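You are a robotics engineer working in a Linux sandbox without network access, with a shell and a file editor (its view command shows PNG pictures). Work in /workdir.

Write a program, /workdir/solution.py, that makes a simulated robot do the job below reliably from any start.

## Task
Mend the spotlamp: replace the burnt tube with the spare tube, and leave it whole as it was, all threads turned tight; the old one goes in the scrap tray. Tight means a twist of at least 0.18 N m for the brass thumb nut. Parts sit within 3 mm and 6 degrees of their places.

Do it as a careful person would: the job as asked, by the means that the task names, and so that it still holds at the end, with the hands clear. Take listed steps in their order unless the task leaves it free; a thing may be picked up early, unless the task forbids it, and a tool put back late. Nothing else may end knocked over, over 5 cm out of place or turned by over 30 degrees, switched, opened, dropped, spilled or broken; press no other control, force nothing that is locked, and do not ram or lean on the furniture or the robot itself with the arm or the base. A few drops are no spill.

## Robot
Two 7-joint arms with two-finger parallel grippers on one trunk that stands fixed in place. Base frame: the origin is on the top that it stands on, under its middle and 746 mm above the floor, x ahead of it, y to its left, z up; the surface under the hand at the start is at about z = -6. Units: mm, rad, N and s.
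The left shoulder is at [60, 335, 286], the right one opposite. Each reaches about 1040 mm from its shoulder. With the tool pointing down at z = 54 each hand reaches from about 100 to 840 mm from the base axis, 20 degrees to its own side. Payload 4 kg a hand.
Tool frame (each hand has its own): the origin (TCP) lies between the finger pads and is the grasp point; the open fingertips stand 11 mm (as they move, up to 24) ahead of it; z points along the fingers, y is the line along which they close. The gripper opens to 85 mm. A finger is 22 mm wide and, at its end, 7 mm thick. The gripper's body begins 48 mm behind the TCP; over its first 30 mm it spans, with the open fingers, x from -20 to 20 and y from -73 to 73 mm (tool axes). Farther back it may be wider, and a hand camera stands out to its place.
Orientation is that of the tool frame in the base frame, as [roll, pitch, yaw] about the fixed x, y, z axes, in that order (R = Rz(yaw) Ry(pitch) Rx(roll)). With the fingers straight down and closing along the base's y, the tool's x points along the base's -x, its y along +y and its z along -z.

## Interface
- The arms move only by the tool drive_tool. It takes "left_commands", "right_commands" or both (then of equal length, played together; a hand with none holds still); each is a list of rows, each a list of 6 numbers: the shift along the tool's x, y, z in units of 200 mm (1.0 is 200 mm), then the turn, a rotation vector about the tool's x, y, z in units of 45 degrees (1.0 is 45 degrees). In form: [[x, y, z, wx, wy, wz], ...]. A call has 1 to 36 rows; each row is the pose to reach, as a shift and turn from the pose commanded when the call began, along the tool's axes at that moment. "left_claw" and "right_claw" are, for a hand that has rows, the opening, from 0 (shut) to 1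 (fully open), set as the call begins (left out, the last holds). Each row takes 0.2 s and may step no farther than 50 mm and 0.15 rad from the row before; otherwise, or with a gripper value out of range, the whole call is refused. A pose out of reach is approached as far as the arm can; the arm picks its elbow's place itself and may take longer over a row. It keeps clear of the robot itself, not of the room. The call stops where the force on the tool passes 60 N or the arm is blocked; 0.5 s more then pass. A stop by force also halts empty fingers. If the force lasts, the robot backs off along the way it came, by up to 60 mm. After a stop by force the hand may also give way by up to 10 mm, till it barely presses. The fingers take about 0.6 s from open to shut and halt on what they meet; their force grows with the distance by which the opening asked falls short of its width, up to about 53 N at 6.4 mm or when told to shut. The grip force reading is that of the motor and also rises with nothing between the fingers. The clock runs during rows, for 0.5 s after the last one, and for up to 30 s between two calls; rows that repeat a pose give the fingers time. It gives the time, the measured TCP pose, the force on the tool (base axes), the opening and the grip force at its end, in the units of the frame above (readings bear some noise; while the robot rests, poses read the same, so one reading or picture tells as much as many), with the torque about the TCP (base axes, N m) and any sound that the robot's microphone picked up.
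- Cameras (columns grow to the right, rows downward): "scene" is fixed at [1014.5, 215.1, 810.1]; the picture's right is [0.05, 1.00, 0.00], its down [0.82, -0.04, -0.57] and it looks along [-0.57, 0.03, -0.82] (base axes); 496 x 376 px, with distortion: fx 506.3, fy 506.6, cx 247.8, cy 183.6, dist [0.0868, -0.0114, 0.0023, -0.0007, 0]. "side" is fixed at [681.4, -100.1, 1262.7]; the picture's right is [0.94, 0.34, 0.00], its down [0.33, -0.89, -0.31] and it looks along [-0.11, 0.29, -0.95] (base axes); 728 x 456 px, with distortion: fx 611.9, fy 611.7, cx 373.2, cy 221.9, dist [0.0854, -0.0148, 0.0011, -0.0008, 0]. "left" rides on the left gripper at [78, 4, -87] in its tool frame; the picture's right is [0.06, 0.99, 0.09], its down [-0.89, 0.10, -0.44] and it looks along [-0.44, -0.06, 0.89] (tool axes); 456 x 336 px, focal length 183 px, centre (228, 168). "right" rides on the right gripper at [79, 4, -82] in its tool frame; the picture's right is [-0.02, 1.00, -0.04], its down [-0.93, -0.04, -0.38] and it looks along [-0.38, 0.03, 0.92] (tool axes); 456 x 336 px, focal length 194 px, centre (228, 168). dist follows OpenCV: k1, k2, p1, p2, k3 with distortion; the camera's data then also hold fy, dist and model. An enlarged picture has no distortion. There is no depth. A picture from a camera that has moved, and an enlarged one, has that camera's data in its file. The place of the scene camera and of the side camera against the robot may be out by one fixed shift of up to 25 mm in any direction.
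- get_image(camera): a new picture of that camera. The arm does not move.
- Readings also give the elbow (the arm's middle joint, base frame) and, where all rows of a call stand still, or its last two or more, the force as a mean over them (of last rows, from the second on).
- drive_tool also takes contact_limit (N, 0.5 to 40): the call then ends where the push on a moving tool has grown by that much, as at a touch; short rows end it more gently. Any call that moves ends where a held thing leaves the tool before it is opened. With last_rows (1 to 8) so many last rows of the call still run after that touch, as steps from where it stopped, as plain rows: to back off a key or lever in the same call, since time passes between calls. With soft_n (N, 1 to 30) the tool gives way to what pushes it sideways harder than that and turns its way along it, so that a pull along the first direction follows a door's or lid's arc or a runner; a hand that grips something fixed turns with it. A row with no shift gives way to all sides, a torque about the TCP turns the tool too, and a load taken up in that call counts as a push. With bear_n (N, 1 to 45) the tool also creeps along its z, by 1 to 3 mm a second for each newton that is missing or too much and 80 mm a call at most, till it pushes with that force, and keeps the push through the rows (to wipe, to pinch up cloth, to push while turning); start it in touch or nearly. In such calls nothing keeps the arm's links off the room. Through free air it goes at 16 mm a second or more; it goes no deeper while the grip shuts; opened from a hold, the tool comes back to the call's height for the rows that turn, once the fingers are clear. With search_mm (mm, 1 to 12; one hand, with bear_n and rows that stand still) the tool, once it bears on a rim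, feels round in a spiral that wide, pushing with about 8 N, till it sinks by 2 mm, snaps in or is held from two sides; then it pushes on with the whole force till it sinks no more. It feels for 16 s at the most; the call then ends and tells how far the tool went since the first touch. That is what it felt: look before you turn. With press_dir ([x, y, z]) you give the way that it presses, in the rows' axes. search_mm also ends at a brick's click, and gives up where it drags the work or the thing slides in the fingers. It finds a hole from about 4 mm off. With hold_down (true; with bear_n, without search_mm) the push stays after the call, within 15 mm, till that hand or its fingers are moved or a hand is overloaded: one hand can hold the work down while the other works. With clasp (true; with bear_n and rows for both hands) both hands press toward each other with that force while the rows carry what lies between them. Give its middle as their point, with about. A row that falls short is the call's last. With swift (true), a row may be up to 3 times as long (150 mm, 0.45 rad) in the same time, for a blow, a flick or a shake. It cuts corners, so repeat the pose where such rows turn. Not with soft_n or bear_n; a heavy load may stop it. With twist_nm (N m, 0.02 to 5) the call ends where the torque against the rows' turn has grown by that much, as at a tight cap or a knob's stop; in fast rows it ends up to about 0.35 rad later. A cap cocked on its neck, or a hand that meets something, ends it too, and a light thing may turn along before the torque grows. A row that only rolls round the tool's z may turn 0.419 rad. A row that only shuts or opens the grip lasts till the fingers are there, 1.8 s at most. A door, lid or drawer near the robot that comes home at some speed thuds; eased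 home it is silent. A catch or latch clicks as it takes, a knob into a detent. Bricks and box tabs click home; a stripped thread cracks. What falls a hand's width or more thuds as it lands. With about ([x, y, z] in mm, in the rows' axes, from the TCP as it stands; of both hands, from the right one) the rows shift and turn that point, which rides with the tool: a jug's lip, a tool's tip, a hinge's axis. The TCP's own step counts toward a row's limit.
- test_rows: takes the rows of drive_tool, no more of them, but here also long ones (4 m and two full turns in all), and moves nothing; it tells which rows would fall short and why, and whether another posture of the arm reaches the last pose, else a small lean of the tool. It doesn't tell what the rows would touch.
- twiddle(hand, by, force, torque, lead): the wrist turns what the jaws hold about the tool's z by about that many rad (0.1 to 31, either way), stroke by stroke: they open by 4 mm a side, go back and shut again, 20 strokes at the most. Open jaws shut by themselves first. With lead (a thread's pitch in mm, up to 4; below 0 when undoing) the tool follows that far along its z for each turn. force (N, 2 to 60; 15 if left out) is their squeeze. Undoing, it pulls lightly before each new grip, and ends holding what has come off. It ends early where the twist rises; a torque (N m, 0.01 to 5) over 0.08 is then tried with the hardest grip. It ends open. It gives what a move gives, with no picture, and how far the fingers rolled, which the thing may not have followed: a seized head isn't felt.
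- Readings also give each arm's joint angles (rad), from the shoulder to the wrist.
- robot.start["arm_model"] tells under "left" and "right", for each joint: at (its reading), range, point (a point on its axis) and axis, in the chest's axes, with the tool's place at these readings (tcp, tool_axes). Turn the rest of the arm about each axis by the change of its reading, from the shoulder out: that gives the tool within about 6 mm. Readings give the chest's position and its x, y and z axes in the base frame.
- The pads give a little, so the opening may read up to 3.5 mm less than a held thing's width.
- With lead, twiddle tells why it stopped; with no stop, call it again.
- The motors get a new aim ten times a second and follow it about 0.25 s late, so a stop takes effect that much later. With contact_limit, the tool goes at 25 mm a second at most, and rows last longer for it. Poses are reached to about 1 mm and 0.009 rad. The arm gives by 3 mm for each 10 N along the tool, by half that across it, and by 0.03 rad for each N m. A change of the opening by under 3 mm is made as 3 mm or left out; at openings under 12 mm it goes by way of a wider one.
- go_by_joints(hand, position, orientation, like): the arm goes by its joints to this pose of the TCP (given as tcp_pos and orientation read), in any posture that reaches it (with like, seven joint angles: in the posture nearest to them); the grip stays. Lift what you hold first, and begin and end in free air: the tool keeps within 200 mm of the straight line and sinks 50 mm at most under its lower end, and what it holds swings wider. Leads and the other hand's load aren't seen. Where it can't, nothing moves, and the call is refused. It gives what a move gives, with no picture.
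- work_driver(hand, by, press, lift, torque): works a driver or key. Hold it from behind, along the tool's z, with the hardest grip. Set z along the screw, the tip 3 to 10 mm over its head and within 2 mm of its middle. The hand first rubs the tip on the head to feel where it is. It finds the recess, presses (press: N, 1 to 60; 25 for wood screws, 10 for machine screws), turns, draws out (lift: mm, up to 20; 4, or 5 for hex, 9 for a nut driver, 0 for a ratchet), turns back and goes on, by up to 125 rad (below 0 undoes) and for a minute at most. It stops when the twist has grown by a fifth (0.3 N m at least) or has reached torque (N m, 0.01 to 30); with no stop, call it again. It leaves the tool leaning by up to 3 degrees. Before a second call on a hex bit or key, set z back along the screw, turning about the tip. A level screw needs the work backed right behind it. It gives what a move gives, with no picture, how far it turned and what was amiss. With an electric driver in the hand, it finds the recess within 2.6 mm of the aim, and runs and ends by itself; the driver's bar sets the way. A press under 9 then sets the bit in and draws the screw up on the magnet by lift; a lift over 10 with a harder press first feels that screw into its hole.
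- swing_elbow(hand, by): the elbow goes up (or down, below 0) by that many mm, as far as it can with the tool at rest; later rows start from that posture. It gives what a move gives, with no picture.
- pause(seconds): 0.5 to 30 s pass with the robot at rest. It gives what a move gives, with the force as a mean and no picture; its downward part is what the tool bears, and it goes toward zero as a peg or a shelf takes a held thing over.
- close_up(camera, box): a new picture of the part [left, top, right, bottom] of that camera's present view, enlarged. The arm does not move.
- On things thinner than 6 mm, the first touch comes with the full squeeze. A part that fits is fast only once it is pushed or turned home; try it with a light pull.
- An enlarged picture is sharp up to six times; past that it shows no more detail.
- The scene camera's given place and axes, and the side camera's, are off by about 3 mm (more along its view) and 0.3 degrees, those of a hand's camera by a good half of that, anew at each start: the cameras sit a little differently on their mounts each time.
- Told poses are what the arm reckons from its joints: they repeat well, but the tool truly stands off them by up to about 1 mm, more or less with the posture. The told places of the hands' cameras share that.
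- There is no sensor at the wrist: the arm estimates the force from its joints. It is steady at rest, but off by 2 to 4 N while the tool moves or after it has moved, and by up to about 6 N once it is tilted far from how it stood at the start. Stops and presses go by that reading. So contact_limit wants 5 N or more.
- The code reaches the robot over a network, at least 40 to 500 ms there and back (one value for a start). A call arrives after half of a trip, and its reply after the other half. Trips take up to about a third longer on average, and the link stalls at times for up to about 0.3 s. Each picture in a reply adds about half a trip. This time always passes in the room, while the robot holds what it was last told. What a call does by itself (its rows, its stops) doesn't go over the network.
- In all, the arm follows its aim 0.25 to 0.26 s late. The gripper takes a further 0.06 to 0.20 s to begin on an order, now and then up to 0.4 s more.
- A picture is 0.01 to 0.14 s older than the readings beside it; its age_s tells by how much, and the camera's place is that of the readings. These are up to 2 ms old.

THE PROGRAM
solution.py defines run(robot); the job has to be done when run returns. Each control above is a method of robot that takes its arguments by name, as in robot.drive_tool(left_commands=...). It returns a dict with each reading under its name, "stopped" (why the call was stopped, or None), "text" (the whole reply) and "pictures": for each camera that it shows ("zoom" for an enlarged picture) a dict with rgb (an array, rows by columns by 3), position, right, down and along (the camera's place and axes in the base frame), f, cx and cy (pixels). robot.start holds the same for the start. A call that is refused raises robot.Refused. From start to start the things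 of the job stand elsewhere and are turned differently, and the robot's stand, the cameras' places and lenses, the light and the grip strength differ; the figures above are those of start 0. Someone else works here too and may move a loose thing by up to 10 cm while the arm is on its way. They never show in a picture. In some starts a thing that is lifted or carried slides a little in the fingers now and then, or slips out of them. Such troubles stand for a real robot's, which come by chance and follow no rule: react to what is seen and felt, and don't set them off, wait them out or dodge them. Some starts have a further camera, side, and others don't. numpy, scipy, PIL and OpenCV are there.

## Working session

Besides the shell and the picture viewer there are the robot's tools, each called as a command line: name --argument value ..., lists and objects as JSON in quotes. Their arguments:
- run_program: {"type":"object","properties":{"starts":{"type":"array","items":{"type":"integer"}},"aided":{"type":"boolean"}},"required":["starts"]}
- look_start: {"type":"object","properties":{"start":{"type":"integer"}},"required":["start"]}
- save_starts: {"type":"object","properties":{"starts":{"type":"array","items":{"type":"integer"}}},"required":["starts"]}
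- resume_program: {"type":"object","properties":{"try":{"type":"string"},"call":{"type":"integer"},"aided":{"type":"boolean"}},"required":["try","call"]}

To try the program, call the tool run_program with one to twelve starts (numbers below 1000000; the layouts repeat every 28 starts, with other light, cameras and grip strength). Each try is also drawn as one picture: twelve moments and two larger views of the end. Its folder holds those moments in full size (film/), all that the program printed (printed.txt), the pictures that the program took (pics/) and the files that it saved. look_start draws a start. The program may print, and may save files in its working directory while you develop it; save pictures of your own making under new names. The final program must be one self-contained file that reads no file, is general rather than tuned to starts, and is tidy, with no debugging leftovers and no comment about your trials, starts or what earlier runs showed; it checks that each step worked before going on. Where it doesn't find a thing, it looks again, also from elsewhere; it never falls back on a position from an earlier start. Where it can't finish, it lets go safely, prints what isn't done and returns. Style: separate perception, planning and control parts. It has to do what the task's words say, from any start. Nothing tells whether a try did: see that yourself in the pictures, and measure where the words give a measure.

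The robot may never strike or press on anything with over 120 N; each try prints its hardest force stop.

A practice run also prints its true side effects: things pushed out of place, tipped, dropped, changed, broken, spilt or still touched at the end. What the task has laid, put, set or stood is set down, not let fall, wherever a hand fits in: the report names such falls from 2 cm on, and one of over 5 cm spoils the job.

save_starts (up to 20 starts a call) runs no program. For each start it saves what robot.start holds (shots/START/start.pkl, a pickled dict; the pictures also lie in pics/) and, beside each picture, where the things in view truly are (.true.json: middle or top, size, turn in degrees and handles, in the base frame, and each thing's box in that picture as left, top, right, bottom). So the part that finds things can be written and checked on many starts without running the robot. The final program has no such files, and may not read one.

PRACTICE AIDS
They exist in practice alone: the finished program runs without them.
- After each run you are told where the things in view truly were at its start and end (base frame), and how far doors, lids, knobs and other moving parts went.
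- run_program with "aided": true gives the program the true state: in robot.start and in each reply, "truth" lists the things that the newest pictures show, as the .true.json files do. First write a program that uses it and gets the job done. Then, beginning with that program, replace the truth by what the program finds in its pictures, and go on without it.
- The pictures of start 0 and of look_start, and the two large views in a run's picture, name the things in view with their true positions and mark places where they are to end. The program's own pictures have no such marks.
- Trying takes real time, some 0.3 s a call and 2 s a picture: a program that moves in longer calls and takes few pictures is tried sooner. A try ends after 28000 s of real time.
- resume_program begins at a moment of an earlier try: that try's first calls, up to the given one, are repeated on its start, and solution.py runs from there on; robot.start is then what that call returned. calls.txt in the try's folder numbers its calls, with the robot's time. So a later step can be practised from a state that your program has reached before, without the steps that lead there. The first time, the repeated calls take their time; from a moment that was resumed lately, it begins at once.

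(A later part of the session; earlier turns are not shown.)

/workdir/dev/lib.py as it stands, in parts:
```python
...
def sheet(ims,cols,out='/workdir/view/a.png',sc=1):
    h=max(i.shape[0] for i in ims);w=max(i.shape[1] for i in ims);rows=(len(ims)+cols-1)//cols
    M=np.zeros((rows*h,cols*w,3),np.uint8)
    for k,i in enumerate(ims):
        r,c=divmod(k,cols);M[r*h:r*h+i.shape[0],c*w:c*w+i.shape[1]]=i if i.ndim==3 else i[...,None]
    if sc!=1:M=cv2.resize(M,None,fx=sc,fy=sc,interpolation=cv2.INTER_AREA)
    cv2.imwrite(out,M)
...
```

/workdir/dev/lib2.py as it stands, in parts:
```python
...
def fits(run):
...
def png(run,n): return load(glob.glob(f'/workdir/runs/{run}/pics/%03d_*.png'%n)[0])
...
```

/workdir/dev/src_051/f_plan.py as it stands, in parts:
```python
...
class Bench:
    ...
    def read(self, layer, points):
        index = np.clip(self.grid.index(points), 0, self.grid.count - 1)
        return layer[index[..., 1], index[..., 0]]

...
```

```bash
cd /workdir && sed -n 441,830p src/h_job.py
```

```text
        self.burnt, self.spare = Part("burnt tube", BURNT, True), Part("spare tube", SPARE)

    def steps(self):
        """What is to be done, in order, as (words, method, arguments)."""
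        return [("find the lamp, the spare tube and the scrap tray", self.survey),
                *((f"take off the {nut.name}", self.undo_nut, nut) for nut in self.nuts),
                *((f"take off the {plate.name}", self.lift_off, plate) for plate in self.plates),
                ("put the burnt tube in the scrap tray", self.scrap_burnt),
                ("fit the spare tube", self.fit_spare),
                *((f"put back the {plate.name}", self.put_back, plate) for plate in self.plates[::-1]),
                *((f"screw the {nut.name} tight", self.do_up_nut, nut) for nut in self.nuts),
                ("leave the lamp where it stood", self.leave_lamp)]

    def persist(self, step, *arguments):
        """Do a step, with new tries after mishaps. Returns whether it got done."""
        for attempt in range(TRIES):
            try:
                if attempt and self.fitter:
                    self.fitter.recover()
                step(*arguments)
                return True
            except self.mishaps as trouble:
                print(f"Setback: {trouble}.")
                trace("SETBACK", trouble)  # DEV
        return False

    def withdraw(self):
        """Set down what the hand still holds, open it and take it clear of the work."""
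        fitter = self.fitter
        if fitter is None:
            return
        hand = fitter.hand
        with suppress(*self.mishaps):
            if fitter.held is not None:
                fitter.lay_aside()
        with suppress(*self.mishaps):
            if fitter.held is not None:
                fitter.put_down_here()
            hand.set_fingers(hand.opening + 6)
            rise(hand)

    def locate_lamp(self, headings=()):
        topmost = next(part for part in self.plates + [self.housing] if part.fitted)
        by_studs = self.spare.fitted and not any(nut.fitted for nut in self.nuts)
        return self.fitter.locate_lamp(topmost, by_studs, headings)

    def place_lamp(self, tolerance=15.):
        """Measure the shut lamp; where the work has shifted it, slide it back by the grille's handle."""
        fitter, grille, corners = self.fitter, self.grille, HOUSING.corners()
        for leeway in (0, 9, 25):
            self.locate_lamp()
            if norm(fitter.lamp(corners) - self.place(corners), axis=1).max() < tolerance + leeway:
                return
            way_back = self.place * fitter.lamp.inverse()
            trace("slide back", fitter.lamp.p - self.place.p, np.degrees(way_back.yaw))  # DEV
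            fitter.reach_for(grille, grille.pose * fitter.grip_for(grille, way_back * grille.pose))
            fitter.drag(way_back * fitter.hand.pose)
        raise Trouble("the lamp does not slide back to its place")

    def survey(self):
        pictures, self.pictures, self.fitter = self.pictures, {}, None
        hand, fit, view = sight_lamp(self.robot, self.hands, pictures)
        pairs = look_round(hand, fit.pose((0, 0, NUT_SEAT)))
        hand.light = np.median([pair[0].light for pair in pairs])
        lamp, scale, hand.mount = calibrate(hand, Bench(hand.side, pairs, fit.pose, fit.scale), fit, view)
        for view in sum(pairs, ()):
            view.remount(hand.mount)
        lamp = self.home = self.place = lamp.facing(lamp.p - SHOULDERS[hand.side])
        bench = Bench(hand.side, pairs, lamp, scale)
        self.fitter = Fitter(hand, bench, lamp, [*self.plates, *self.nuts, self.burnt, self.spare, self.tray])
        for part in (self.spare, self.tray):
            self.fitter.locate(part)
        obstacles = [(part.kind, part.pose) for part in (self.spare, self.tray)]
        on_table = [self.grille, self.screen, *self.nuts]
        for part, place in zip(on_table, bench.lay_out([part.kind for part in on_table], lamp, obstacles)):
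            part.aside = place
        trace("aside", [(p.aside.p[:2].round(), round(np.degrees(p.aside.yaw))) for p in on_table], "tall", bench.tall.n)  # DEV

    def grasp_nut(self, nut):
        """Bring the open fingers round a nut on its stud; if the arm barely reaches it, draw the lamp nearer."""
        fitter, hand = self.fitter, self.fitter.hand
        self.place_lamp()
        for _ in range(5):
            fitter.locate(nut)
            if apart(nut.pose.p, fitter.seat_of(nut).p) > 5:
                raise Trouble("the lamp has been moved")
            tool = level(nut.pose.p, hand.heading) * grip_on(NUT, fitter.scale, 0.)
            fitter.reach_for(nut, tool)
            excess = stretch_to(hand.side, tool.shifted(12 * UP)) - EASY_REACH
            if excess < 10:
                return
            fitter.drag(hand.pose.shifted(-min(excess, 30) * towards(azimuth(hand.side, tool.p))))
            self.locate_lamp()
            self.place = fitter.lamp
        raise Trouble(f"the {nut.name} is out of reach")

    def stand_over(self, nut, least_rise=0.):
        """Set the open hand upright round a nut on its stud, with its wrist clear of the stops."""
        fitter, hand = self.fitter, self.fitter.hand
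        lowest = (fitter.seat_of(nut, NUT_SEAT) * grip_on(NUT, fitter.scale, 0.)).p[2]
        point = at_height(nut.pose.p, np.clip(hand.pose.p[2], lowest + least_rise, lowest + THREAD + 2))
        upright = Pose(point, tool_axes(hand.heading + np.clip(hand.wrist, -2.2, 2.2) - hand.wrist))
        hand.travel(upright)
        hand.trim(upright, [(0, 0, 20), (0, 0, -40)], 0.6, 5)

    def spin_nut(self, nut, by, twist):
        """Turn a nut by finger strokes. Returns whether they met that twist, and how far they turned."""
        fitter = self.fitter
        self.stand_over(nut)
        ended, rolled = fitter.hand.twiddle(by, twist)
        nut.raised = np.clip(nut.raised - rolled * PITCH / (2 * np.pi), 0, THREAD + 2)
        if "nothing" in ended or "left the" in ended:
            fitter.busy, nut.fitted = nut, False
            raise Trouble(f"the {nut.name} has left the fingers")
        if apart(fitter.hand.pose.p, nut.pose.p) > 4.5:   # the strokes give way sideways, and a light lamp goes along
            fitter.set_lamp(fitter.lamp.shifted(fitter.hand.pose.p - nut.pose.p))
            nut.pose = fitter.seat_of(nut)
        return "torque asked for" in ended, rolled

    def try_nut(self, nut, way, twist, turns):
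        """Try a nut by short turns: does it hold against that twist, drag the lamp along, or give?"""
        self.watch_lamp(nut)
        for _ in range(turns):
            if self.spin_nut(nut, 0.15 * way, twist)[0]:
                return "holds"
            if self.lamp_follows(nut):
                self.bearing = max(self.bearing, 10)
                return "drags"
        return "gives"

    def lamp_follows(self, nut):
        return abs(self.watch_lamp(nut) or 0.) > 0.045

    def run_nut(self, nut, way):
        """Spin a free nut along its thread. Returns whether it came to where it turns no further."""
        gone = 0.
        for _ in range(24):
            met, rolled = self.spin_nut(nut, 16. * way, self.running_twist)
            gone += abs(rolled)
            if self.fitter.holds(NUT) or gone > 80:
                break
            stuck = met and abs(rolled) < 0.15
            if met and way < 0 and (self.lamp_follows(nut) or stuck and nut.raised > 2.5):
                return True
            if stuck:
                if self.try_nut(nut, way, SEATED_TWIST, 3) != "gives":
                    return True
                self.running_twist = min(self.running_twist + 0.01, 0.08)
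        return False

    def watch_lamp(self, nut):
        """From the hand round a nut, see how far the lamp has turned about its stud. None if it does not show."""
        fitter, hand = self.fitter, self.fitter.hand
        seat, stud, views = fitter.seat_of(self.grille), vec(*nut.seat, 0) * fitter.scale, [hand.look()]

        def best(starts, reach):
            fits = (fit_shape(GRILLE.shape, start, fitter.scale, views, (4, 4, 1, 0.01, 0.01, 0.1), reach, stud)
                    for start in starts)
            return max(fits, key=lambda f: f.support + f.snugness - apart(f.pose(stud), hand.pose.p) / 120)

        fit = best([seat.turned(angle * UP, seat(stud)) for angle in np.linspace(-0.5, 0.5, 21)], 5.)
        fit = best([fit.pose.shifted(offset) for offset in product((0, -5, 5), (0, -5, 5), (0,))], 2.5)
        trace("watch", GRILLE, seat, fit, fit.snugness, views)  # DEV
        if fit.support < 0.56:
            return None
        fitter.set_lamp(fit.pose)
        nut.pose = fitter.seat_of(nut)
        return wrap(fit.pose.yaw - seat.yaw)

    def wrench_nut(self, nut, way):
        """Give a seated nut a hard turn, bearing down as much as the lamp needs to stay put. Returns how far it got."""
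        hand, turned, slid, slip = self.fitter.hand, 0., 0., 0.
        self.stand_over(nut, 3.)
        hand.set_fingers(0)
        while turned < HARD_TURN and slid < 0.2:
            if self.bearing and (slip > 0.04 or not turned):
                hand.drive([STILL] * 6, bear_n=self.bearing)
                self.watch_lamp(nut)
            hand.roll(0.1 * way, 0.03)
            slip = abs(self.watch_lamp(nut) or 0.)
            turned, slid = turned + 0.1 - slip, slid + slip
            if slip > 0.04:
                self.bearing = min(self.bearing + 7, 26)
        hand.ease()
        trace("wrench", turned, slid, self.bearing)  # DEV
        return turned

    def measure_rise(self, nut):
        """Leave a nut on its stud and see, from aslant and from above, how far it stands over the grille."""
        fitter = self.fitter
        fitter.back_off()
        nut.pose = fitter.seat_of(nut)
        views = fitter.pictures_of(NUT, nut.pose) + fitter.locate(nut)
        pose = recognise(NUT, nut.pose, fitter.scale, views, (3, 3, 4) + (FIXED,) * 3, least=0.6) or nut.pose
        nut.raised = np.clip(pose.p[2] - fitter.seat_of(nut, NUT_SEAT).p[2], 0, THREAD + 2)
        trace("raised", nut.raised)  # DEV

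    def free_nut(self, nut):
        """A nut that was let go at the very end of its thread binds; a turn in and out in one grip frees it."""
        hand = self.fitter.hand
        hand.travel(Pose(hand.pose.p, tool_axes(hand.heading - hand.wrist - 1.2)))
        hand.set_fingers(0)
        self.watch_lamp(nut)
        for by in [0.4] * 3 + [-0.4] * 11:
            hand.roll(by)
            slid = self.watch_lamp(nut)
            if slid is None or abs(slid) > 0.12 or abs(hand.twist) > MOST_TWIST:
                return hand.set_fingers(hand.opening + 10)

    def undo_nut(self, nut):
        fitter = self.fitter
        if not nut.fitted:
            return
        self.grasp_nut(nut)
        for _ in range(7):
            if fitter.holds(NUT) or not self.run_nut(nut, -1):
                break
            if nut.raised < 2.5:
                self.wrench_nut(nut, -1)
            else:
                self.free_nut(nut)
        if not fitter.holds(NUT):
            self.measure_rise(nut)
            raise Trouble(f"the {nut.name} did not come off")
        fitter.lift(nut, grip_on(NUT, fitter.scale, 0.).inverse())
        seat = fitter.seat_of(self.grille)
        grille = recognise(GRILLE, seat, fitter.scale, fitter.pictures_of(GRILLE, seat))
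        if grille is not None and grille(vec(*nut.seat, 0))[2] > seat.p[2] + 5 and grille.tilt > 0.025:
            fitter.put_down_here()
            fitter.busy, nut.fitted = None, True
            raise Trouble(f"the lamp comes up with the {nut.name}")
        fitter.lay_aside()

    def lift_off(self, plate):
        fitter = self.fitter
        if plate.fitted:
            if plate is self.retainer:   # it goes on top of the grille, which saves room
                fitter.locate(self.grille)
                under = self.grille.pose
                plate.aside = level(at_height(under.p, fitter.table + GRILLE.top * fitter.scale), under.yaw)
            if plate is self.grille:
                self.place_lamp()
            else:
                self.locate_lamp()
            fitter.take(plate, fitter.grip_for(plate, plate.aside or fitter.seat_of(plate)))
            fitter.lay_aside()

    def scrap_burnt(self):
        fitter, burnt, tray = self.fitter, self.burnt, self.tray

        def bed():
            height = fitter.table + (TRAY_FLOOR + TUBE_RADIUS) * fitter.scale
            return level(at_height(tray.pose.p, height), tray.pose.yaw)

        if burnt.fitted:
            views = self.locate_lamp()
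            seat = burnt_seat(fitter.lamp, fitter.scale, views)
            if seat is None:
                raise Trouble("none of the tubes looks burnt")
            burnt.seat = self.spare.seat = (0., seat)
            burnt.pose = fitter.seat_of(burnt)
        else:
            fitter.locate(burnt)
        fitter.take(burnt, fitter.grip_for(burnt, bed()))
        fitter.locate(tray)
        if not fitter.set_down(bed()):
            raise Trouble("something is in the way in the scrap tray")
        burnt.pose = bed()
        fitter.locate(burnt)
        fitter.locate(tray)
        ends = bed().inverse()(burnt.pose(BURNT.corners() * fitter.scale)) / fitter.scale
        if (np.abs(ends) > (TRAY_X + 3, TRAY_Y + 3, 11)).any():
            raise Trouble("the burnt tube does not lie in the scrap tray")
        fitter.busy = None

    def lower_into(self, tool, above, span):
        """From just over what it must pass, lower the held part till it bears. Returns how far short that is."""
        fitter, hand = self.fitter, self.fitter.hand
        hand.travel(tool.shifted(above * UP), stride=5)
        hand.trim(tool.shifted(above * UP), fitter.held([(span, 0, 0), (-span, 0, 0)]), 0.4)
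        return fitter.press_on(tool, -UP, 5., 2.)

    def check_seated(self, part):
        """Let go of a part that feels home, and see that it is."""
        fitter = self.fitter
        fitter.let_go(2.5 if part.kind.tubular else 6.)
        fitter.locate(part)
        ends = vec(part.kind.half[0], 0, 0) * [[1], [-1]] if part.kind.tubular else part.kind.corners()
        off = norm(part.pose.facing(fitter.lamp.R[:, 0])(ends) - fitter.seat_of(part)(ends), axis=1).max()
        trace("off", off)  # DEV
        if off > 2.8:
            raise Trouble(f"the {part.name} lies {off:.0f} mm off its seat")
        fitter.busy, part.fitted = None, True

    def fit_spare(self):
        fitter, spare = self.fitter, self.spare
        fitter.locate(spare)
        fitter.take(spare, fitter.grip_for(spare, fitter.seat_of(spare)))
        self.locate_lamp()
        above = (BLOCK_TOP - SEAT_Z + TUBE_RADIUS) * fitter.scale + 2
        for nudge in (0., -0.7, 0.7):
            fitter.bring_over(fitter.seat_of(spare), above + 40)
            views = fitter.pictures_of(HOUSING, fitter.lamp)
            lamp = recognise(HOUSING, fitter.lamp, fitter.scale, views, least=0.55)
            if lamp is None:
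                raise Trouble("the lamp has been moved")
            fitter.lamp = lamp
            goal = fitter.seat_of(spare).shifted(nudge * lamp.R[:, 0])
            if self.lower_into(fitter.bench.choose_put(SPARE, fitter.held, goal, lamp)[0], above, TUBE_HALF) < 2.5:
                return self.check_seated(spare)
            fitter.lift(spare, fitter.held)
        raise Trouble("the spare tube does not go into its seat")

    def put_back(self, plate):
        """Lower a plate over the studs. They are measured with the hand turned as it will be, so its errors cancel."""
        fitter = self.fitter
        fitter.locate(plate)
        grip = fitter.grip_for(plate, fitter.seat_of(plate))
        self.locate_lamp([(fitter.seat_of(plate) * grip).yaw])
        goal, above = fitter.seat_of(plate), (STUD_TOP - plate.kind.seat) * fitter.scale + 2.5
        fitter.take(plate, grip)
        for nudge in (0 * EY, EY, -EY, EX, -EX):
            tool = fitter.bring_over(goal.shifted(1.3 * goal.R @ nudge), above + 24)
            if abs(self.lower_into(tool, above, STUD_X)) < 2.5:
                if plate is self.grille:
                    fitter.rub_down()
                return self.check_seated(plate)
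            fitter.lift(plate, fitter.held)
        raise Trouble(f"the {plate.name} does not go onto the studs")

    def start_nut(self, nut):
        """Set a nut on its stud, so far that the threads meet."""
        fitter, hand = self.fitter, self.fitter.hand
        self.place_lamp()
        nut.pose = level(at_height(nut.pose.p, fitter.table), 0.)
        fitter.locate(nut)
        fitter.take(nut, fitter.grip_for(nut, fitter.seat_of(nut)))
        for slant in (0., 0.2, 0., 0.35):
            fitter.go_over(fitter.seat_of(nut, STUD_TOP).p, 150, slant=slant)
            lamp = fitter.measure_studs(nut.seat[:1])
            if lamp is None:
                self.locate_lamp()
                continue
            fitter.lamp = lamp
            tool = fitter.bring_over(fitter.seat_of(nut, STUD_TOP - NUT_PILOT), NUT_PILOT + 26)
            if NUT_PILOT - 2 < self.lower_into(tool, NUT_PILOT + 2.5, 0.) < NUT_PILOT + 4:
                hand.drive([STILL] * 2, bear_n=8, search_mm=3)
            short = hand.pose.p[2] - tool.p[2]
            if fitter.holds(NUT) and -2.5 < short <= NUT_PILOT - 2:
                nut.fitted, nut.raised, nut.pose = True, THREAD + min(short, 1), hand.pose * fitter.held
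                fitter.busy = fitter.held = None
                return hand.ease()
            fitter.lift(nut, fitter.held)
        raise Trouble(f"the {nut.name} does not go onto its stud")

    def tighten_nut(self, nut):
        """Tighten a seated nut to the most that the pads will pass on, or by a hard turn if the lamp would follow."""
        for twist, turns in zip(TIGHT_TWISTS, (4, 2, 3)):
            outcome = "drags" if self.bearing else self.try_nut(nut, 1, twist, turns)
            if outcome != "gives":
                return outcome == "holds" or self.wrench_nut(nut, 1) > HARD_TURN / 2 or self.bearing > 20
        return False

    def do_up_nut(self, nut):
        """Screw a nut down from the start of its thread, tighten it and see that it lies on the grille."""
        if nut.raised > 2.5:
            self.undo_nut(nut)
        if nut.fitted:
            self.grasp_nut(nut)
        else:
            self.start_nut(nut)
        tight = self.run_nut(nut, 1) and nut.raised < 2.5 and self.tighten_nut(nut)
        self.measure_rise(nut)
        if not tight or nut.raised > 3.5:
            raise Trouble(f"the {nut.name} did not come tight on the grille")

    def leave_lamp(self):
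        self.place = self.home
        self.place_lamp(5.)


def run(robot):
    job = Job(robot)
    steps = job.steps()
    while steps and job.persist(*steps[0][1:]):
        steps.pop(0)
    job.withdraw()
    print("Not done: " + "; ".join(step[0] for step in steps) + "." if steps else "The spotlamp is mended.")
```

```bash
cd /workdir && cat dev/lib.py dev/lib2.py dev/build.py dev/x_drop.py; ls runs | tail -40; ls runs/051_start129 runs/044_start116
```

```text
import glob,json,pickle,sys,time
def trace(*a): pass
for _f in sorted(glob.glob('/workdir/src/*.py')): exec(compile(open(_f).read(),_f,'exec'))
np.set_printoptions(precision=2,suppress=True,linewidth=200)
def load(f):
    j=json.load(open(f.replace('.png','.json')));p={k:(np.array(v) if isinstance(v,list) else v) for k,v in j.items()};p['rgb']=cv2.imread(f)[:,:,::-1].copy();return p
def overlay(shape,pose,scale,view,k=2):
    im=cv2.resize(view.rgb[:,:,::-1],None,fx=k,fy=k,interpolation=cv2.INTER_CUBIC)
    m=match_edges(shape,pose,scale,view,.8)
    if m is None:return im
    pts,e,_=misses(m,pose,scale)
    for q,w,x in zip(view.project(pts),m.weights,e):
        cv2.circle(im,tuple(int(round(((a+.5)*k-.5)*16)) for a in q),16,(0,255,0) if w>.15 and abs(x)<.3 else (0,255,255) if w>.15 and abs(x)<.6 else (0,0,255),-1,cv2.LINE_AA,4)
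    return im
def sheet(ims,cols,out='/workdir/view/a.png',sc=1):
    h=max(i.shape[0] for i in ims);w=max(i.shape[1] for i in ims);rows=(len(ims)+cols-1)//cols
    M=np.zeros((rows*h,cols*w,3),np.uint8)
    for k,i in enumerate(ims):
        r,c=divmod(k,cols);M[r*h:r*h+i.shape[0],c*w:c*w+i.shape[1]]=i if i.ndim==3 else i[...,None]
    if sc!=1:M=cv2.resize(M,None,fx=sc,fy=sc,interpolation=cv2.INTER_AREA)
    cv2.imwrite(out,M)
def edge_report(shape,items,width=1.2):
    """items: (pose,scale,views). per-edge 3D shift (and radius change) that the pictures ask for"""
    D={}
    for pose,scale,views in items:
        for v in views:
            m=match_edges(shape,pose,scale,v,width)
            if m is None:continue
            p,e,s=misses(m,pose,scale)
            for n in set(m.numbers):
                k=m.numbers==n;D.setdefault(n,[]).append(np.c_[s[k]@pose.R,e[k],m.weights[k],m.local[k]])
    for n in sorted(D):
        A=np.concatenate(D[n])
        if n<len(shape.edges): c=shape.edges[n][:,0].mean(0);t=shape.edges[n][:,1].mean(0);rnd=norm(t)<.5;out=unit(A[:,5:]-c)
        else: c=shape.rods[n-len(shape.edges)][0].mean(0);t=shape.rods[n-len(shape.edges)][1];rnd=True;d=A[:,5:]-c;out=unit(d-np.outer(d@t,t))
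        J=np.c_[A[:,:3],(A[:,:3]*out).sum(1)*rnd];x=np.zeros(4)
        for _ in range(8):
            r=A[:,3]+J@x;w=A[:,4]/(1+(r/.25)**2);x=-np.linalg.solve(J.T@(J*w[:,None])+.01*w.sum()*np.eye(4)*.3+1e-6*np.eye(4),J.T@(w*A[:,3]))
        print(' ',n,np.round(c,1),'o' if rnd else '-','d',np.round(x if rnd else x[:3],2),'mad %.2f w %.2f n %d'%(np.median(abs(r)),A[:,4].mean(),len(A)))
def survey(run):
    side,p,yaw,s,log=pickle.load(open(run+'/survey.pkl','rb'))
    return side,level(p,yaw),s,[(t,View(pic,None,T and Pose(*T),w)) for t,pic,T,w in log]
exec(open('/workdir/dev/lib.py').read())
def fits(run):
    F,P=pickle.load(open(glob.glob(f'/workdir/runs/{run}/fits.pkl')[0],'rb'))
    def pic(n): return dict(P[n],rgb=cv2.imdecode(P[n]['rgb'],1)[:,:,::-1].copy())
    def view(n,mount,tool,w,light,wide=False):
        p=pic(n)
        if wide: p=dict(pic(n-3),rgb=np.vstack([np.hstack([pic(n-3)['rgb'],pic(n-2)['rgb']]),np.hstack([pic(n-1)['rgb'],p['rgb']])]))
        return View(p,mount,tool and Pose(*tool),w,light)
    def get(i):
        n,tag,name,g,f,s,vs=F[i];return globals()[name],Pose(*g),Pose(*f),s,[view(*v) for v in vs]
    return F,P,get,view
def show(run,idx,cols=4,k=1):
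    F,P,get,_=fits(run);ims=[]
    for i in idx:
        kind,g,f,s,V=get(i);ims+=[overlay(getattr(kind,'shape',kind),f,s,v,k) for v in V]
    sheet(ims,cols)
if __name__=='__main__' and len(sys.argv)>2 and sys.argv[0].endswith('lib2.py'): show(sys.argv[1],list(map(int,sys.argv[2:])))
def all_views(run,mount=None,light=None):
    """every picture of a run as a View with its tool pose (from the log); stitched ones under their last call"""
    import re
    F,P,get,view=fits(run);T={}
    for l in open(glob.glob(f'/workdir/runs/{run}/log.txt')[0]):
        m=re.match(r'(\d+) \w+ [lr] .* t [\d.]+ (\[.*?\]) h(\S+) \[(.*?)\] F .* w (\S+) g',l)
        if m: T[int(m[1])]=((vec(*eval(m[2])),tool_axes(np.radians(float(m[3])),np.radians([*map(float,m[4].split()),0]))),float(m[5]))
    out={}
    for n in P:
        k=max([t for t in T if t<n],default=None)
        if k is None: continue
        wide=all(n-j in P and abs(P[n-j]['f']-P[n]['f'])<.01 for j in range(4)) and P[n]['cx']<1
        v=view(n,mount,T[k][0],T[k][1],light,wide);v.kind='wide' if wide else 'plain' if abs(P[n]['cx']-228)<.01 and P[n]['f']<230 else 'zoom';out[n]=v
    return out
def state(run,step):
    import zlib,io
    class U(pickle.Unpickler):
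        def persistent_load(s,i): return None if i=='robot' else globals()[i]
    f=sorted(glob.glob(f'/workdir/runs/{run}/state_{step}_*.bin'))[0]
    return U(io.BytesIO(zlib.decompress(open(f,'rb').read()))).load()
def true_things(s):
    import json
    return {t['name']:t for f in glob.glob(f'/workdir/shots/{s if s<40 else s%28}/pics/*.true.json') for t in (lambda j: j if isinstance(j,list) else j['things'])(json.load(open(f)))}
def bench_map(b,lamp,places,s,k=3,paths=()):
    im=np.repeat(np.repeat(np.where(b.low[...,None],(200,200,200),(90,90,90)).astype(np.uint8),k,0),k,1).copy()
    px=lambda p:np.round((np.asarray(p)[...,:2]-b.grid.origin)/b.grid.cell*k).astype(np.int32)
    for p in sorted(b.tall.data,key=lambda p:p[2]): cv2.circle(im,tuple(map(int,px(p))),1,(int(np.clip(p[2],0,255)),0,int(255-np.clip(p[2],0,255))),-1)
    rect=lambda pose,h,c:cv2.polylines(im,[px(pose(np.array([(1,1,0),(1,-1,0),(-1,-1,0),(-1,1,0)])*vec(*h,0)))],True,c,1)
    for n,t in true_things(s).items():
        if len(t['size'])>2 and t['size'][2]>45 and 'lamp h' not in n: rect(level(t['centre'],np.radians(t['yaw'])),np.array(t['size'][:2])/2,(255,255,0))
    for kind,pose in [(HOUSING,lamp)]+list(places): rect(pose,np.multiply(kind.half,b.scale),(0,120,0))
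    for path in paths: cv2.polylines(im,[px([p.p for p in path])],False,(0,0,0),1)
    for p in (*SHOULDERS.values(),vec(0,0,0)): cv2.circle(im,tuple(map(int,px(p))),20,(0,0,0),2)
    a,c=px(vec(-20,lamp.p[1]-480,0)),px(vec(940,lamp.p[1]+480,0))
    return cv2.resize(im[max(a[1],0):c[1],max(a[0],0):c[0]][::-1],(600,600),interpolation=cv2.INTER_AREA)
def png(run,n): return load(glob.glob(f'/workdir/runs/{run}/pics/%03d_*.png'%n)[0])
def wide(run,n,**k):
    P=[png(run,n+j) for j in range(4)]
    return View(dict(P[0],rgb=np.vstack([np.hstack([P[0]['rgb'],P[1]['rgb']]),np.hstack([P[2]['rgb'],P[3]['rgb']])])),**k)
"""build.py final | dev [last_step] | resume RUN STEP [last_step] [extra.py]"""
import sys,glob,base64,re
src=''.join(open(f).read() for f in sorted(glob.glob('/workdir/src/*.py')))
a=sys.argv[1:];ex=open(a.pop()).read() if a[-1].endswith('.py') else ''
if a[0]=='final': src=''.join(l for l in src.splitlines(True) if '# DEV' not in l)
else:
    res=None;last=a[1:]
    if a[0]=='resume':
        f,=glob.glob(f'/workdir/runs/{a[1]}/state_{a[2]}_*.bin');n=int(f.split('_')[-1][:-4]);last=a[3:]
        res=(int(a[2]),n,base64.b64encode(open(f,'rb').read()).decode());print('resume runs/%s at call'%a[1],n)
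    src+=open('/workdir/dev/wrap.py').read()+f'\n_RESUME={res!r}\n_LAST={int(last[0]) if last else None}\n'+ex
compile(src,'solution.py','exec');open('/workdir/solution.py','w').write(src)

_lift = Fitter.lift; _DONE = set(); _RNG = []
def _dlift(self, part, held):
    key = (part.name, part.fitted)
    _lift(self, part, held)
    if not _RNG: _RNG.append(np.random.default_rng(int(abs(sum(self.hand.robot.start['left_tcp_pos'])) * 10 + self.scale * 1e4)))
    if key not in _DONE:
        _DONE.add(key)
        if _RNG[0].random() < (0.5 if part.kind.tubular else 0.3 if part.kind is NUT else 0.2):
            h = _RNG[0].uniform(1, 35); trace('DROP', key, h); print('DROP', key, round(h))
            self.hand.travel(self.hand.pose.shifted(h * UP))
            self.hand.drive([Pose(-UP * z, np.eye(3)) for z in (3, 10, 25)], self.hand.opening + 9)
            self.hand.set_fingers(0)
            raise Trouble('x')
Fitter.lift = _dlift
044_start104
044_start116
044_start118
044_start119
044_start121
044_start123
044_start124
044_start125
045_start104
045_start116
045_start118
045_start119
045_start121
045_start123
045_start124
045_start125
046_start104
046_start116
046_start118
046_start119
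046_start121
046_start123
046_start124
046_start125
047_start121
048_start119
049_start73
050_start60
051_start126
051_start127
051_start128
051_start129
051_start130
051_start131
051_start132
051_start133
051_start134
051_start135
051_start136
051_start137
runs/044_start116:
calls.txt
film
film.png
fits.pkl
log.txt
pics
printed.txt
solution.py
state_10_349.bin
state_11_377.bin
state_11_534.bin
state_11_576.bin
state_1_65.bin
state_2_89.bin
state_3_131.bin
state_4_148.bin
state_5_165.bin
state_6_197.bin
state_7_233.bin
state_8_268.bin
state_9_312.bin

runs/051_start129:
calls.txt
film
film.png
pics
printed.txt
solution.py
```

```bash
cd /workdir && cat dev/wrap.py; cat runs/051_start129/printed.txt; sed -n 436,470p runs/051_start129/calls.txt; ls runs/051_start129/pics | grep png | tail -60 | tr '\n' ' '
```

```text
# ---------------- DEV WRAPPER
import pickle, base64, zlib, io, traceback, time
np.set_printoptions(precision=2, suppress=True, linewidth=250)
_LOG = open('log.txt', 'w'); _FITS = []; _N = [0]; _TRUTH = []
_KINDS = dict(RETAINER=RETAINER, SCREEN=SCREEN, GRILLE=GRILLE, SPARE=SPARE, BURNT=BURNT, NUT=NUT, TRAY=TRAY)
_TN = dict(RETAINER='tube retainer', SCREEN='filter screen', GRILLE='safety grille', SPARE='spare tube', BURNT='burnt tube', NUT='brass thumb nut', TRAY='scrap tray')
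def _nm(o): return next((k for k, v in globals().items() if v is o and k.isupper()), '?')
def _f(x): return '%.3f' % x if isinstance(x, (float, np.floating)) else str(x).replace('\n', '')
def trace(*a):
    if len(a) == 6 and isinstance(a[3], Fit):
        tag, kind, guess, fit, share, views = a; n = _nm(kind)
        T = [t for t in _TRUTH if t['name'] == _TN.get(n, 'lamp housing')]
        t = min(T, key=lambda t: apart(np.array(t['centre']), fit.pose.p), default=None)
        _FITS.append((_N[0], tag, n, (guess.p, guess.R), (fit.pose.p, fit.pose.R), fit.scale, [(getattr(v, 'call', -1), v.mount, v.tool and (v.tool.p, v.tool.R), v.opening, v.light) for v in views]))
        a = ('#%d' % (len(_FITS) - 1), tag, n, fit.pose.p, 'yaw %.1f tilt %.1f' % (np.degrees(fit.pose.yaw), np.degrees(fit.pose.tilt)), 'd', guess.R.T @ (fit.pose.p - guess.p), 'sup %.2f col %.2f' % (fit.support, share), t and ('TRUE', t['centre'], t['yaw'], t['tilt'], t['foot_top_z'][0]))
        if tag == 'watch':
            H = [t for t in _TRUTH if t['name'] in ('lamp housing', 'safety grille')]; Q = sorted((t for t in _TRUTH if t['name'] == 'brass thumb nut'), key=lambda t: apart(np.array(t['centre']), views[0].tool.p))
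            if H and Q: a += ('REL %.0f' % ((Q[0]['yaw'] - H[0]['yaw'] + 180) % 360 - 180),)
    print('  *', *map(_f, a), file=_LOG, flush=True)
_vi = View.__init__
def _vinit(self, *a, **k): _vi(self, *a, **k); self.call = _N[0]
View.__init__ = _vinit
class _Proxy:
    def __init__(s, r): s._r = r; s.start = r.start; s.Refused = r.Refused
    def __getattr__(s, name):
        def call(**k):
            r = getattr(s._r, name)(**k); _N[0] += 1
            if r.get('truth'): _TRUTH[:] = r['truth']
            r.pop('truth', None)
            for c, p in r.get('pictures', {}).items(): _PICS[_N[0]] = dict(p, rgb=cv2.imencode('.jpg', np.asarray(p['rgb'])[:, :, ::-1], [cv2.IMWRITE_JPEG_QUALITY, 97, cv2.IMWRITE_JPEG_SAMPLING_FACTOR, cv2.IMWRITE_JPEG_SAMPLING_FACTOR_444])[1])
            if 'left_tcp_pos' in r and name not in ('get_image', 'close_up'):
                h = k.get('hand') or ('left' if 'left_commands' in k else 'right' if 'right_commands' in k else _SIDE[0]); _SIDE[0] = h
                hd, le = heading_and_lean(Rotation.from_euler('xyz', r[h + '_orientation']).as_matrix())
                ex = [x[:150] for x in r['text'].split('\n') if not x.startswith(('left_', 'right_', 'chest', 'time_s', 'left joints', 'right joints', 'stopped', 'strokes'))]
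                o = {a[:6]: (round(b, 2) if isinstance(b, float) else b) for a, b in k.items() if 'commands' not in a and a != 'hand'}
                print(_N[0], name[:5], h[0], len(k.get(h + '_commands', [])), o or '', 't', r['time_s'], r[h + '_tcp_pos'], 'h%.1f' % np.degrees(hd), np.degrees(le[:2]).round(1), 'F', r[h + '_wrist_force'], 'Tz', r[h + '_wrist_torque'][2], 'w', r[h + '_grip_width'], 'g', r[h + '_grasp_force'], 'j', r[h + '_joint angles'][6], 'j1 %.1f e%.0f' % (r[h + '_joint angles'][0] + azimuth(h, vec(*r[h + '_tcp_pos'])), r[h + '_elbow'][2]), ('STOP ' + r['stopped'][:130].replace('the force on the tool changed by as much as was asked', 'touch').split('; the commanded')[0]) if r['stopped'] else '', ex or '', file=_LOG, flush=True)
            return r
        return call
_PICS = {}; _SIDE = ['left']
class _P(pickle.Pickler):
    def persistent_id(s, o):
        if isinstance(o, _Proxy): return 'robot'
        if isinstance(o, (Kind, Shape)): return _nm(o)
        if isinstance(o, type) and globals().get(o.__name__) is o and o.__module__ == Job.__module__: return o.__name__
def _dump(job):
    b = io.BytesIO(); _P(b).dump(job.__dict__); return zlib.compress(b.getvalue())
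def _undump(data, robot):
    class U(pickle.Unpickler):
        def persistent_load(s, i): return robot if i == 'robot' else globals()[i]
    return U(io.BytesIO(zlib.decompress(data))).load()
_run, _steps = run, Job.steps
def _dev_steps(job):
    first = 0
    if _RESUME:
        first, _N[0], data = _RESUME; job.__dict__.update(_undump(base64.b64decode(data), job.robot)); job.fitter.hand.reply = job.robot.start
    out = []
    for i, st in list(enumerate(_steps(job)))[first:_LAST]:
        k = next(j for j, x in enumerate(st) if callable(x))
        def f(*a, i=i, g=st[k]):
            if i: open('state_%d_%d.bin' % (i, _N[0]), 'wb').write(_dump(job))
            print('== step', i, g.__name__, [getattr(x, 'name', x) for x in a], 'call', _N[0], file=_LOG, flush=True)
            return g(*a)
        out.append((*st[:k], f, *st[k + 1:]))
    _JOB.append(job)
    return out
Job.steps = _dev_steps; _JOB = []
def run(robot):
    t0 = time.time()
    try:
        _run(_Proxy(robot))
        if 'extra' in globals(): extra(_JOB[0])
    except Exception: print(traceback.format_exc()[-700:]); print(traceback.format_exc(), file=_LOG, flush=True)
    finally: pickle.dump((_FITS, _PICS), open('fits.pkl', 'wb')); print('real %.0f s cpu %.0f' % (time.time() - t0, time.process_time()), file=_LOG, flush=True)
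Hand.foresight = 0.3
Setback: stopped in row 10 (right hand): the held thing left the tool; the commanded pose is now the measured one.
Setback: the near thumb nut is no longer where it was.
Setback: the near thumb nut is no longer where it was.
Setback: the near thumb nut is no longer where it was.
Setback: the near thumb nut is no longer where it was.
Setback: the near thumb nut is no longer where it was.
Not done: screw the near thumb nut tight; leave the lamp where it stood.
436 1381.8 s close_up
437 1387.3 s drive_tool
438 1387.5 s close_up
439 1389.5 s drive_tool
440 1391.2 s drive_tool
441 1394.6 s drive_tool
442 1394.8 s close_up
443 1395.1 s close_up
444 1400.4 s drive_tool
445 1400.6 s close_up
446 1406.3 s drive_tool
447 1406.5 s close_up
448 1408.3 s drive_tool
449 1410.1 s drive_tool
450 1413.6 s drive_tool
451 1413.8 s close_up
452 1414.1 s close_up
453 1419.4 s drive_tool
454 1419.6 s close_up
455 1425.4 s drive_tool
456 1426.4 s drive_tool
457 1427.5 s drive_tool
458 1427.7 s close_up
459 1429.7 s drive_tool
460 1431.6 s drive_tool
461 1435.0 s drive_tool
462 1435.2 s close_up
463 1435.5 s close_up
464 1440.8 s drive_tool
465 1441.0 s close_up
466 1446.2 s drive_tool
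467 1447.3 s drive_tool
468 1448.4 s drive_tool
469 1448.6 s close_up
470 1450.7 s drive_tool
347_zoom.png 349_zoom.png 350_zoom.png 353_zoom.png 354_zoom.png 355_zoom.png 356_zoom.png 358_zoom.png 359_zoom.png 367_zoom.png 368_zoom.png 375_zoom.png 376_zoom.png 378_zoom.png 379_zoom.png 381_zoom.png 382_zoom.png 383_zoom.png 384_zoom.png 386_zoom.png 387_zoom.png 393_zoom.png 394_zoom.png 405_zoom.png 406_zoom.png 408_zoom.png 409_zoom.png 410_zoom.png 411_zoom.png 413_zoom.png 415_zoom.png 421_zoom.png 423_zoom.png 449_right.png 453_right.png 456_right.png 460_right.png 463_right.png 467_zoom.png 469_zoom.png 471_zoom.png 472_zoom.png 474_zoom.png 477_zoom.png 481_zoom.png 482_zoom.png 484_zoom.png 486_zoom.png 490_zoom.png 491_zoom.png 493_zoom.png 497_zoom.png 501_zoom.png 502_zoom.png 504_zoom.png 508_zoom.png 512_zoom.png 513_zoom.png 516_zoom.png 519_zoom.png 
```

```bash
cd /workdir && cat > /tmp/t.py <<'E'
exec(open('/workdir/dev/lib2.py').read())
ims=[]
for r,ns in (('051_start129',(516,519)),('051_start135',(461,464))):
    for n in ns: ims.append(png(r,n)['rgb'][:,:,::-1])
F,P,get,view=fits('044_start116')
for i in (76,102,103,104,106,108,110,116):
    k,g,f,s,V=get(i); ims.append(V[0].rgb[:,:,::-1]); print(i,F[i][1:3],f.p)
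sheet(ims,4)
E
python3 /tmp/t.py
```

```text
76 ('recognise', 'NUT') [465.24 123.11  -4.48]
102 ('recognise', 'NUT') [465.31 122.94  -4.05]
103 ('recognise', 'GRILLE') [590.43 206.56  59.13]
104 ('studs', 'STUDS') [591.41 206.9   -4.48]
106 ('recognise', 'NUT') [465.2  123.25  -4.25]
108 ('recognise', 'NUT') [465.24 124.75  -4.36]
110 ('recognise', 'GRILLE') [590.44 206.67  59.07]
116 ('recognise', 'NUT') [653.71 227.93  71.22]
```

View /workdir/view/a.png

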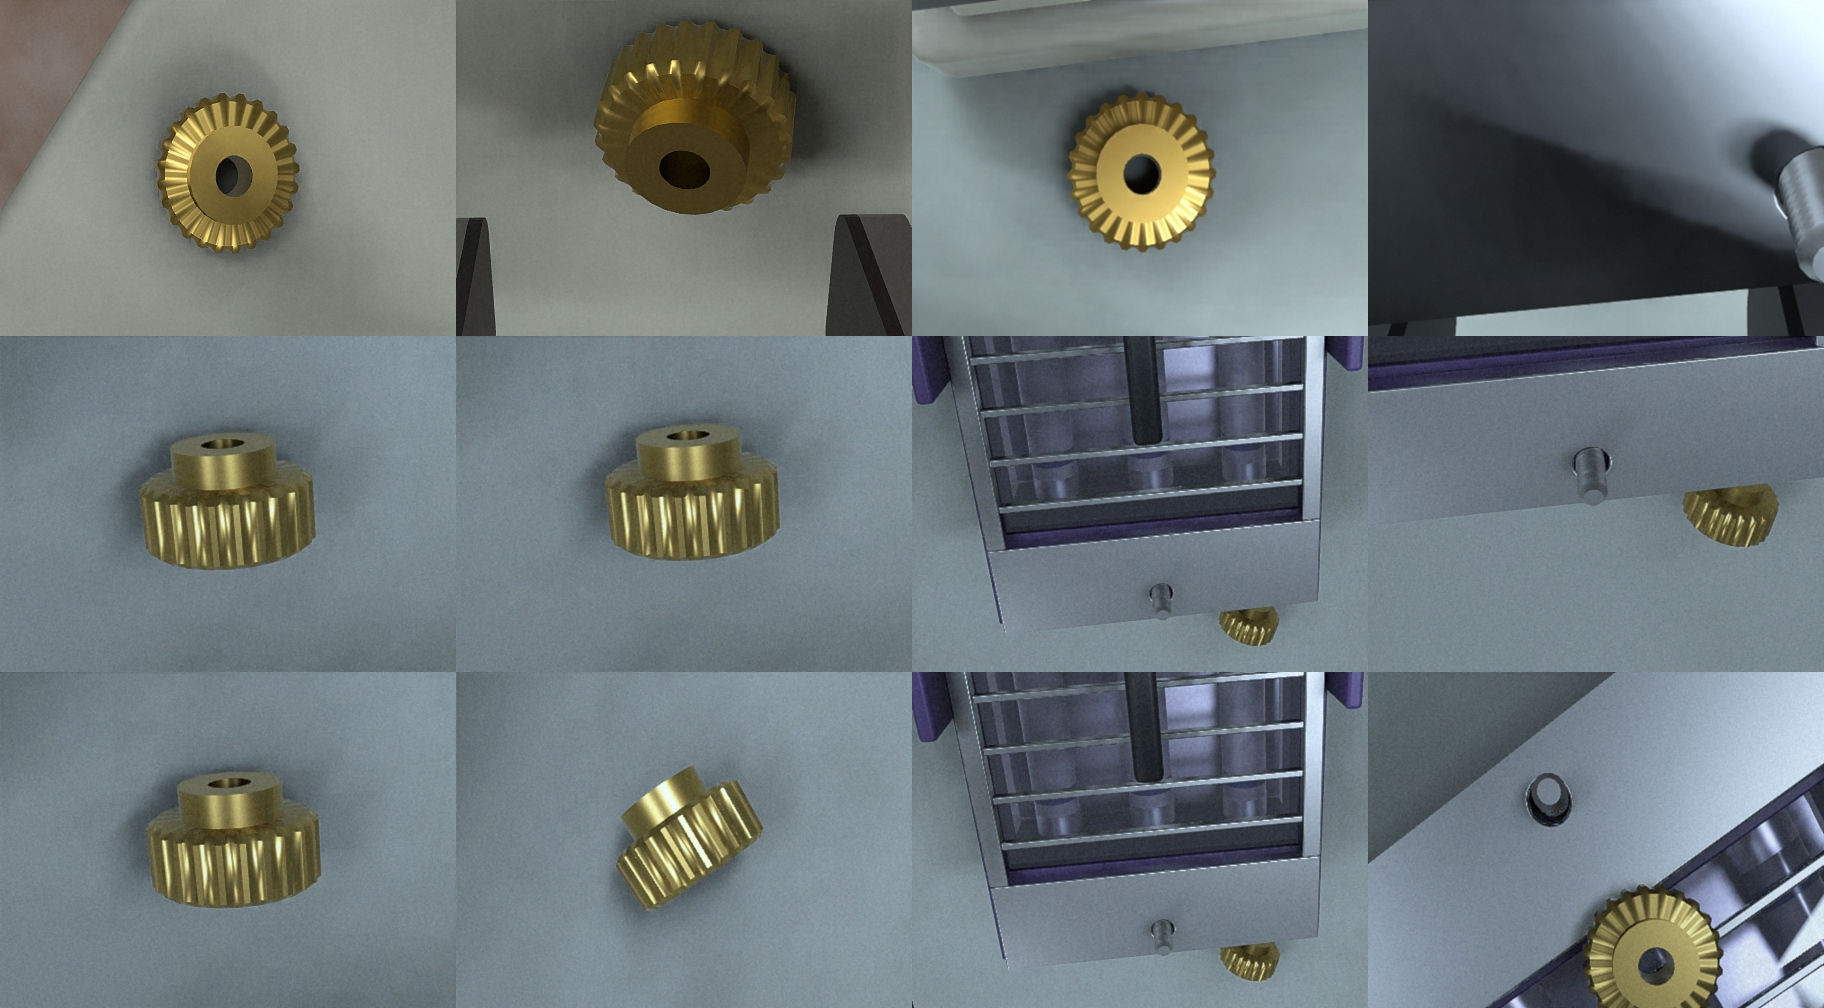

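```bash
cd /workdir && cat > /tmp/t.py <<'E'
exec(open('/workdir/dev/lib2.py').read())
ims=[]
for r in ('046_start104','046_start118'):
    F,P,get,view=fits(r)
    idx=[i for i,f in enumerate(F) if f[2]=='NUT']
    for i in idx[:2]+idx[6:12]:
        k,g,f,s,V=get(i); ims.append(V[0].rgb[:,:,::-1]); print(i,F[i][1:3],f.p,s)
sheet(ims,4)
E
python3 /tmp/t.py; grep -n "NUT" runs/044_start116/log.txt | tail -30 | cut -c1-220
```

```text
10 ('recognise', 'NUT') [ 602.25 -241.77   63.44] 1.0460542999850932
11 ('recognise', 'NUT') [ 601.98 -241.77   63.49] 1.0460543001303049
71 ('recognise', 'NUT') [ 446.41 -330.93   -9.43] 1.0460543000544809
72 ('recognise', 'NUT') [ 484.16 -364.94   -9.61] 1.046054300063862
73 ('recognise', 'NUT') [ 483.9  -364.96   -9.55] 1.0460543001499736
75 ('recognise', 'NUT') [ 602.68 -243.21  100.67] 1.0460543001532467
81 ('recognise', 'NUT') [ 602.09 -241.66   63.44] 1.0460542999832583
82 ('recognise', 'NUT') [ 602.25 -241.82   64.1 ] 1.046054300100512
10 ('recognise', 'NUT') [664.93  59.23  67.96] 1.012164490759247
11 ('recognise', 'NUT') [663.65  60.01  68.08] 1.0121644908368284
67 ('recognise', 'NUT') [510.94  36.24  -2.66] 1.0121644906422924
68 ('recognise', 'NUT') [421.51  -5.29  -2.62] 1.012164490709665
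69 ('recognise', 'NUT') [421.41  -5.38  -2.6 ] 1.01216449068512
71 ('recognise', 'NUT') [663.02  59.65 104.79] 1.0121644907761826
79 ('recognise', 'NUT') [664.28  59.92  67.89] 1.0121644905477003
80 ('recognise', 'NUT') [664.21  59.84  67.91] 1.0121644906740732
412:  * #86 recognise NUT [468.15 122.59  -4.73] yaw 0.2 tilt 0.0 d [ 2.56 -0.59 -0.31] sup 0.66 col 0.63 ('TRUE', [471.0, 122.0, 7.0], 91.0, 90, -10.0)
415:  * #87 recognise NUT [458.42  31.33  65.01] yaw -5.7 tilt 0.0 d [ 3.07 -1.33  0.12] sup 0.57 col 0.42 ('TRUE', [469.0, 26.0, 3.0], 95.0, 0, -5.0)
418:  * #88 recognise NUT [399.81 467.8   79.18] yaw -0.0 tilt 0.0 d [ 7.21 -4.75  0.36] sup 0.52 col 0.05 ('TRUE', [471.0, 122.0, 7.0], 91.0, 90, -10.0)
420:  * #89 recognise NUT [459.26  30.24  78.49] yaw -9.1 tilt 0.0 d [ 6.53 -2.03 -0.32] sup 0.26 col 0.37 ('TRUE', [469.0, 26.0, 3.0], 95.0, 0, -5.0)
424:  * #90 recognise NUT [465.43 124.08  -4.6 ] yaw 3.5 tilt 0.0 d [ 0.37  0.29 -0.17] sup 0.70 col 0.47 ('TRUE', [471.0, 122.0, 7.0], 91.0, 90, -10.0)
427:  * #91 recognise NUT [497.31   5.79  64.97] yaw 8.9 tilt 0.0 d [-6.7   2.34  0.08] sup 0.51 col 0.32 ('TRUE', [469.0, 26.0, 3.0], 95.0, 0, -5.0)
429:  * #92 recognise NUT [495.8   85.92  64.44] yaw 0.0 tilt 0.0 d [-6.47  5.56 -0.45] sup 0.01 col 0.00 ('TRUE', [471.0, 122.0, 7.0], 91.0, 90, -10.0)
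435:  * #93 recognise NUT [515.67  93.21  64.68] yaw 0.0 tilt 0.0 d [-3.79 -1.4  -0.22] sup 0.01 col 0.00 ('TRUE', [471.0, 122.0, 7.0], 91.0, 90, -10.0)
438:  * #94 recognise NUT [516.79  90.18  78.35] yaw 2.9 tilt 0.0 d [-11.92   2.26  -0.45] sup 0.06 col 0.00 ('TRUE', [471.0, 122.0, 7.0], 91.0, 90, -10.0)
451:  * #95 recognise NUT [510.11 155.07  65.14] yaw 6.5 tilt 0.0 d [ 1.76 -0.02  0.24] sup 0.16 col 0.00 ('TRUE', [471.0, 122.0, 7.0], 91.0, 90, -10.0)
455:  * #96 recognise NUT [465.09 122.5   -4.3 ] yaw 8.5 tilt 0.0 d [-0.2   0.54  0.13] sup 0.71 col 0.63 ('TRUE', [471.0, 122.0, 7.0], 91.0, 90, -10.0)
458:  * #97 recognise NUT [481.09  45.65  65.41] yaw -9.1 tilt 0.0 d [-7.69 -7.33  0.52] sup 0.19 col 0.00 ('TRUE', [469.0, 26.0, 3.0], 95.0, 0, -5.0)
461:  * #98 recognise NUT [482.37  50.73  79.33] yaw 0.5 tilt 0.0 d [-12.15  -5.37   0.51] sup 0.18 col 0.11 ('TRUE', [469.0, 26.0, 3.0], 95.0, 0, -5.0)
467:  * #99 recognise NUT [481.48 109.08  78.86] yaw 2.4 tilt 0.0 d [ 7.78 -1.72  0.04] sup 0.49 col 0.21 ('TRUE', [471.0, 122.0, 7.0], 91.0, 90, -10.0)
476:  * #100 recognise NUT [514.78  83.38  64.87] yaw 9.7 tilt 0.0 d [ 3.28 -3.06 -0.03] sup 0.01 col 0.00 ('TRUE', [471.0, 122.0, 7.0], 91.0, 90, -10.0)
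479:  * #101 recognise NUT [530.12 106.92  78.49] yaw -14.5 tilt 0.0 d [ 6.83  9.55 -0.33] sup 0.07 col 0.00 ('TRUE', [471.0, 122.0, 7.0], 91.0, 90, -10.0)
483:  * #102 recognise NUT [465.31 122.94  -4.05] yaw 6.5 tilt 0.0 d [-1.28 -0.81  0.37] sup 0.72 col 0.63 ('TRUE', [471.0, 122.0, 7.0], 91.0, 90, -10.0)
489:  * #105 recognise NUT [465.19 123.78  -4.64] yaw 0.0 tilt 0.0 d [-0.12  0.84 -0.22] sup 0.71 col 0.47 ('TRUE', [471.0, 122.0, 7.0], 91.0, 90, -10.0)
493:  * #106 recognise NUT [465.2  123.25  -4.25] yaw -2.7 tilt 0.0 d [-2.48 -0.2   0.17] sup 0.71 col 0.63 ('TRUE', [471.0, 122.0, 7.0], 91.0, 90, -10.0)
497:  * #107 recognise NUT [467.52 121.88  -4.69] yaw 2.8 tilt 0.0 d [-0.82 -0.76 -0.26] sup 0.65 col 0.63 ('TRUE', [471.0, 122.0, 7.0], 91.0, 90, -10.0)
505:  * #108 recognise NUT [465.24 124.75  -4.36] yaw 6.1 tilt 0.0 d [-1.5   1.02  0.07] sup 0.72 col 0.47 ('TRUE', [471.0, 122.0, 7.0], 91.0, 90, -10.0)
507:  * #109 recognise NUT [466.8  122.01  -3.98] yaw 6.1 tilt 0.0 d [ 1.27 -2.89  0.37] sup 0.70 col 0.95 ('TRUE', [471.0, 122.0, 7.0], 91.0, 90, -10.0)
516:  * #112 recognise NUT [465.23 124.93  -4.43] yaw 0.0 tilt 0.0 d [-0.01  0.18 -0.01] sup 0.74 col 0.47 ('TRUE', [471.0, 122.0, 7.0], 91.0, 90, -10.0)
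518:  * #113 recognise NUT [465.91 123.39  -4.26] yaw 0.0 tilt 0.0 d [ 0.68 -1.54  0.17] sup 0.69 col 0.89 ('TRUE', [471.0, 122.0, 7.0], 91.0, 90, -10.0)
528:  * #115 recognise NUT [671.72 236.94 102.31] yaw -0.5 tilt 0.1 d [-0.66  0.11  0.05] sup 0.81 col 0.95 ('TRUE', [678.0, 236.0, 114.0], 90.0, 90, 97.0)
545:  * #116 recognise NUT [653.71 227.93  71.22] yaw -0.0 tilt 0.6 d [-9.82 -3.61  0.51] sup 0.62 col 0.37 ('TRUE', [646.0, 226.0, 72.0], 131.0, 178, 64.0)
550:  * #117 recognise NUT [643.62 227.09  64.51] yaw -7.3 tilt 0.0 d [-0.36 -0.2  -0.39] sup 0.84 col 0.89 ('TRUE', [646.0, 226.0, 72.0], 131.0, 178, 64.0)
552:  * #118 recognise NUT [643.43 226.93  64.52] yaw -7.3 tilt 0.0 d [-0.17 -0.19  0.01] sup 0.81 col 0.79 ('TRUE', [646.0, 226.0, 72.0], 131.0, 178, 64.0)
558:  * #119 recognise NUT [438.17  82.51  42.38] yaw -29.8 tilt 0.3 d [0.38 0.44 0.08] sup 0.62 col 0.68 ('TRUE', [440.0, 81.0, 50.0], 109.0, 178, 42.0)
561:  * #120 recognise NUT [438.27  81.88  41.49] yaw -29.9 tilt 0.3 d [0.5  0.2  0.48] sup 0.64 col 0.68 ('TRUE', [439.0, 81.0, 49.0], 109.0, 178, 41.0)
```

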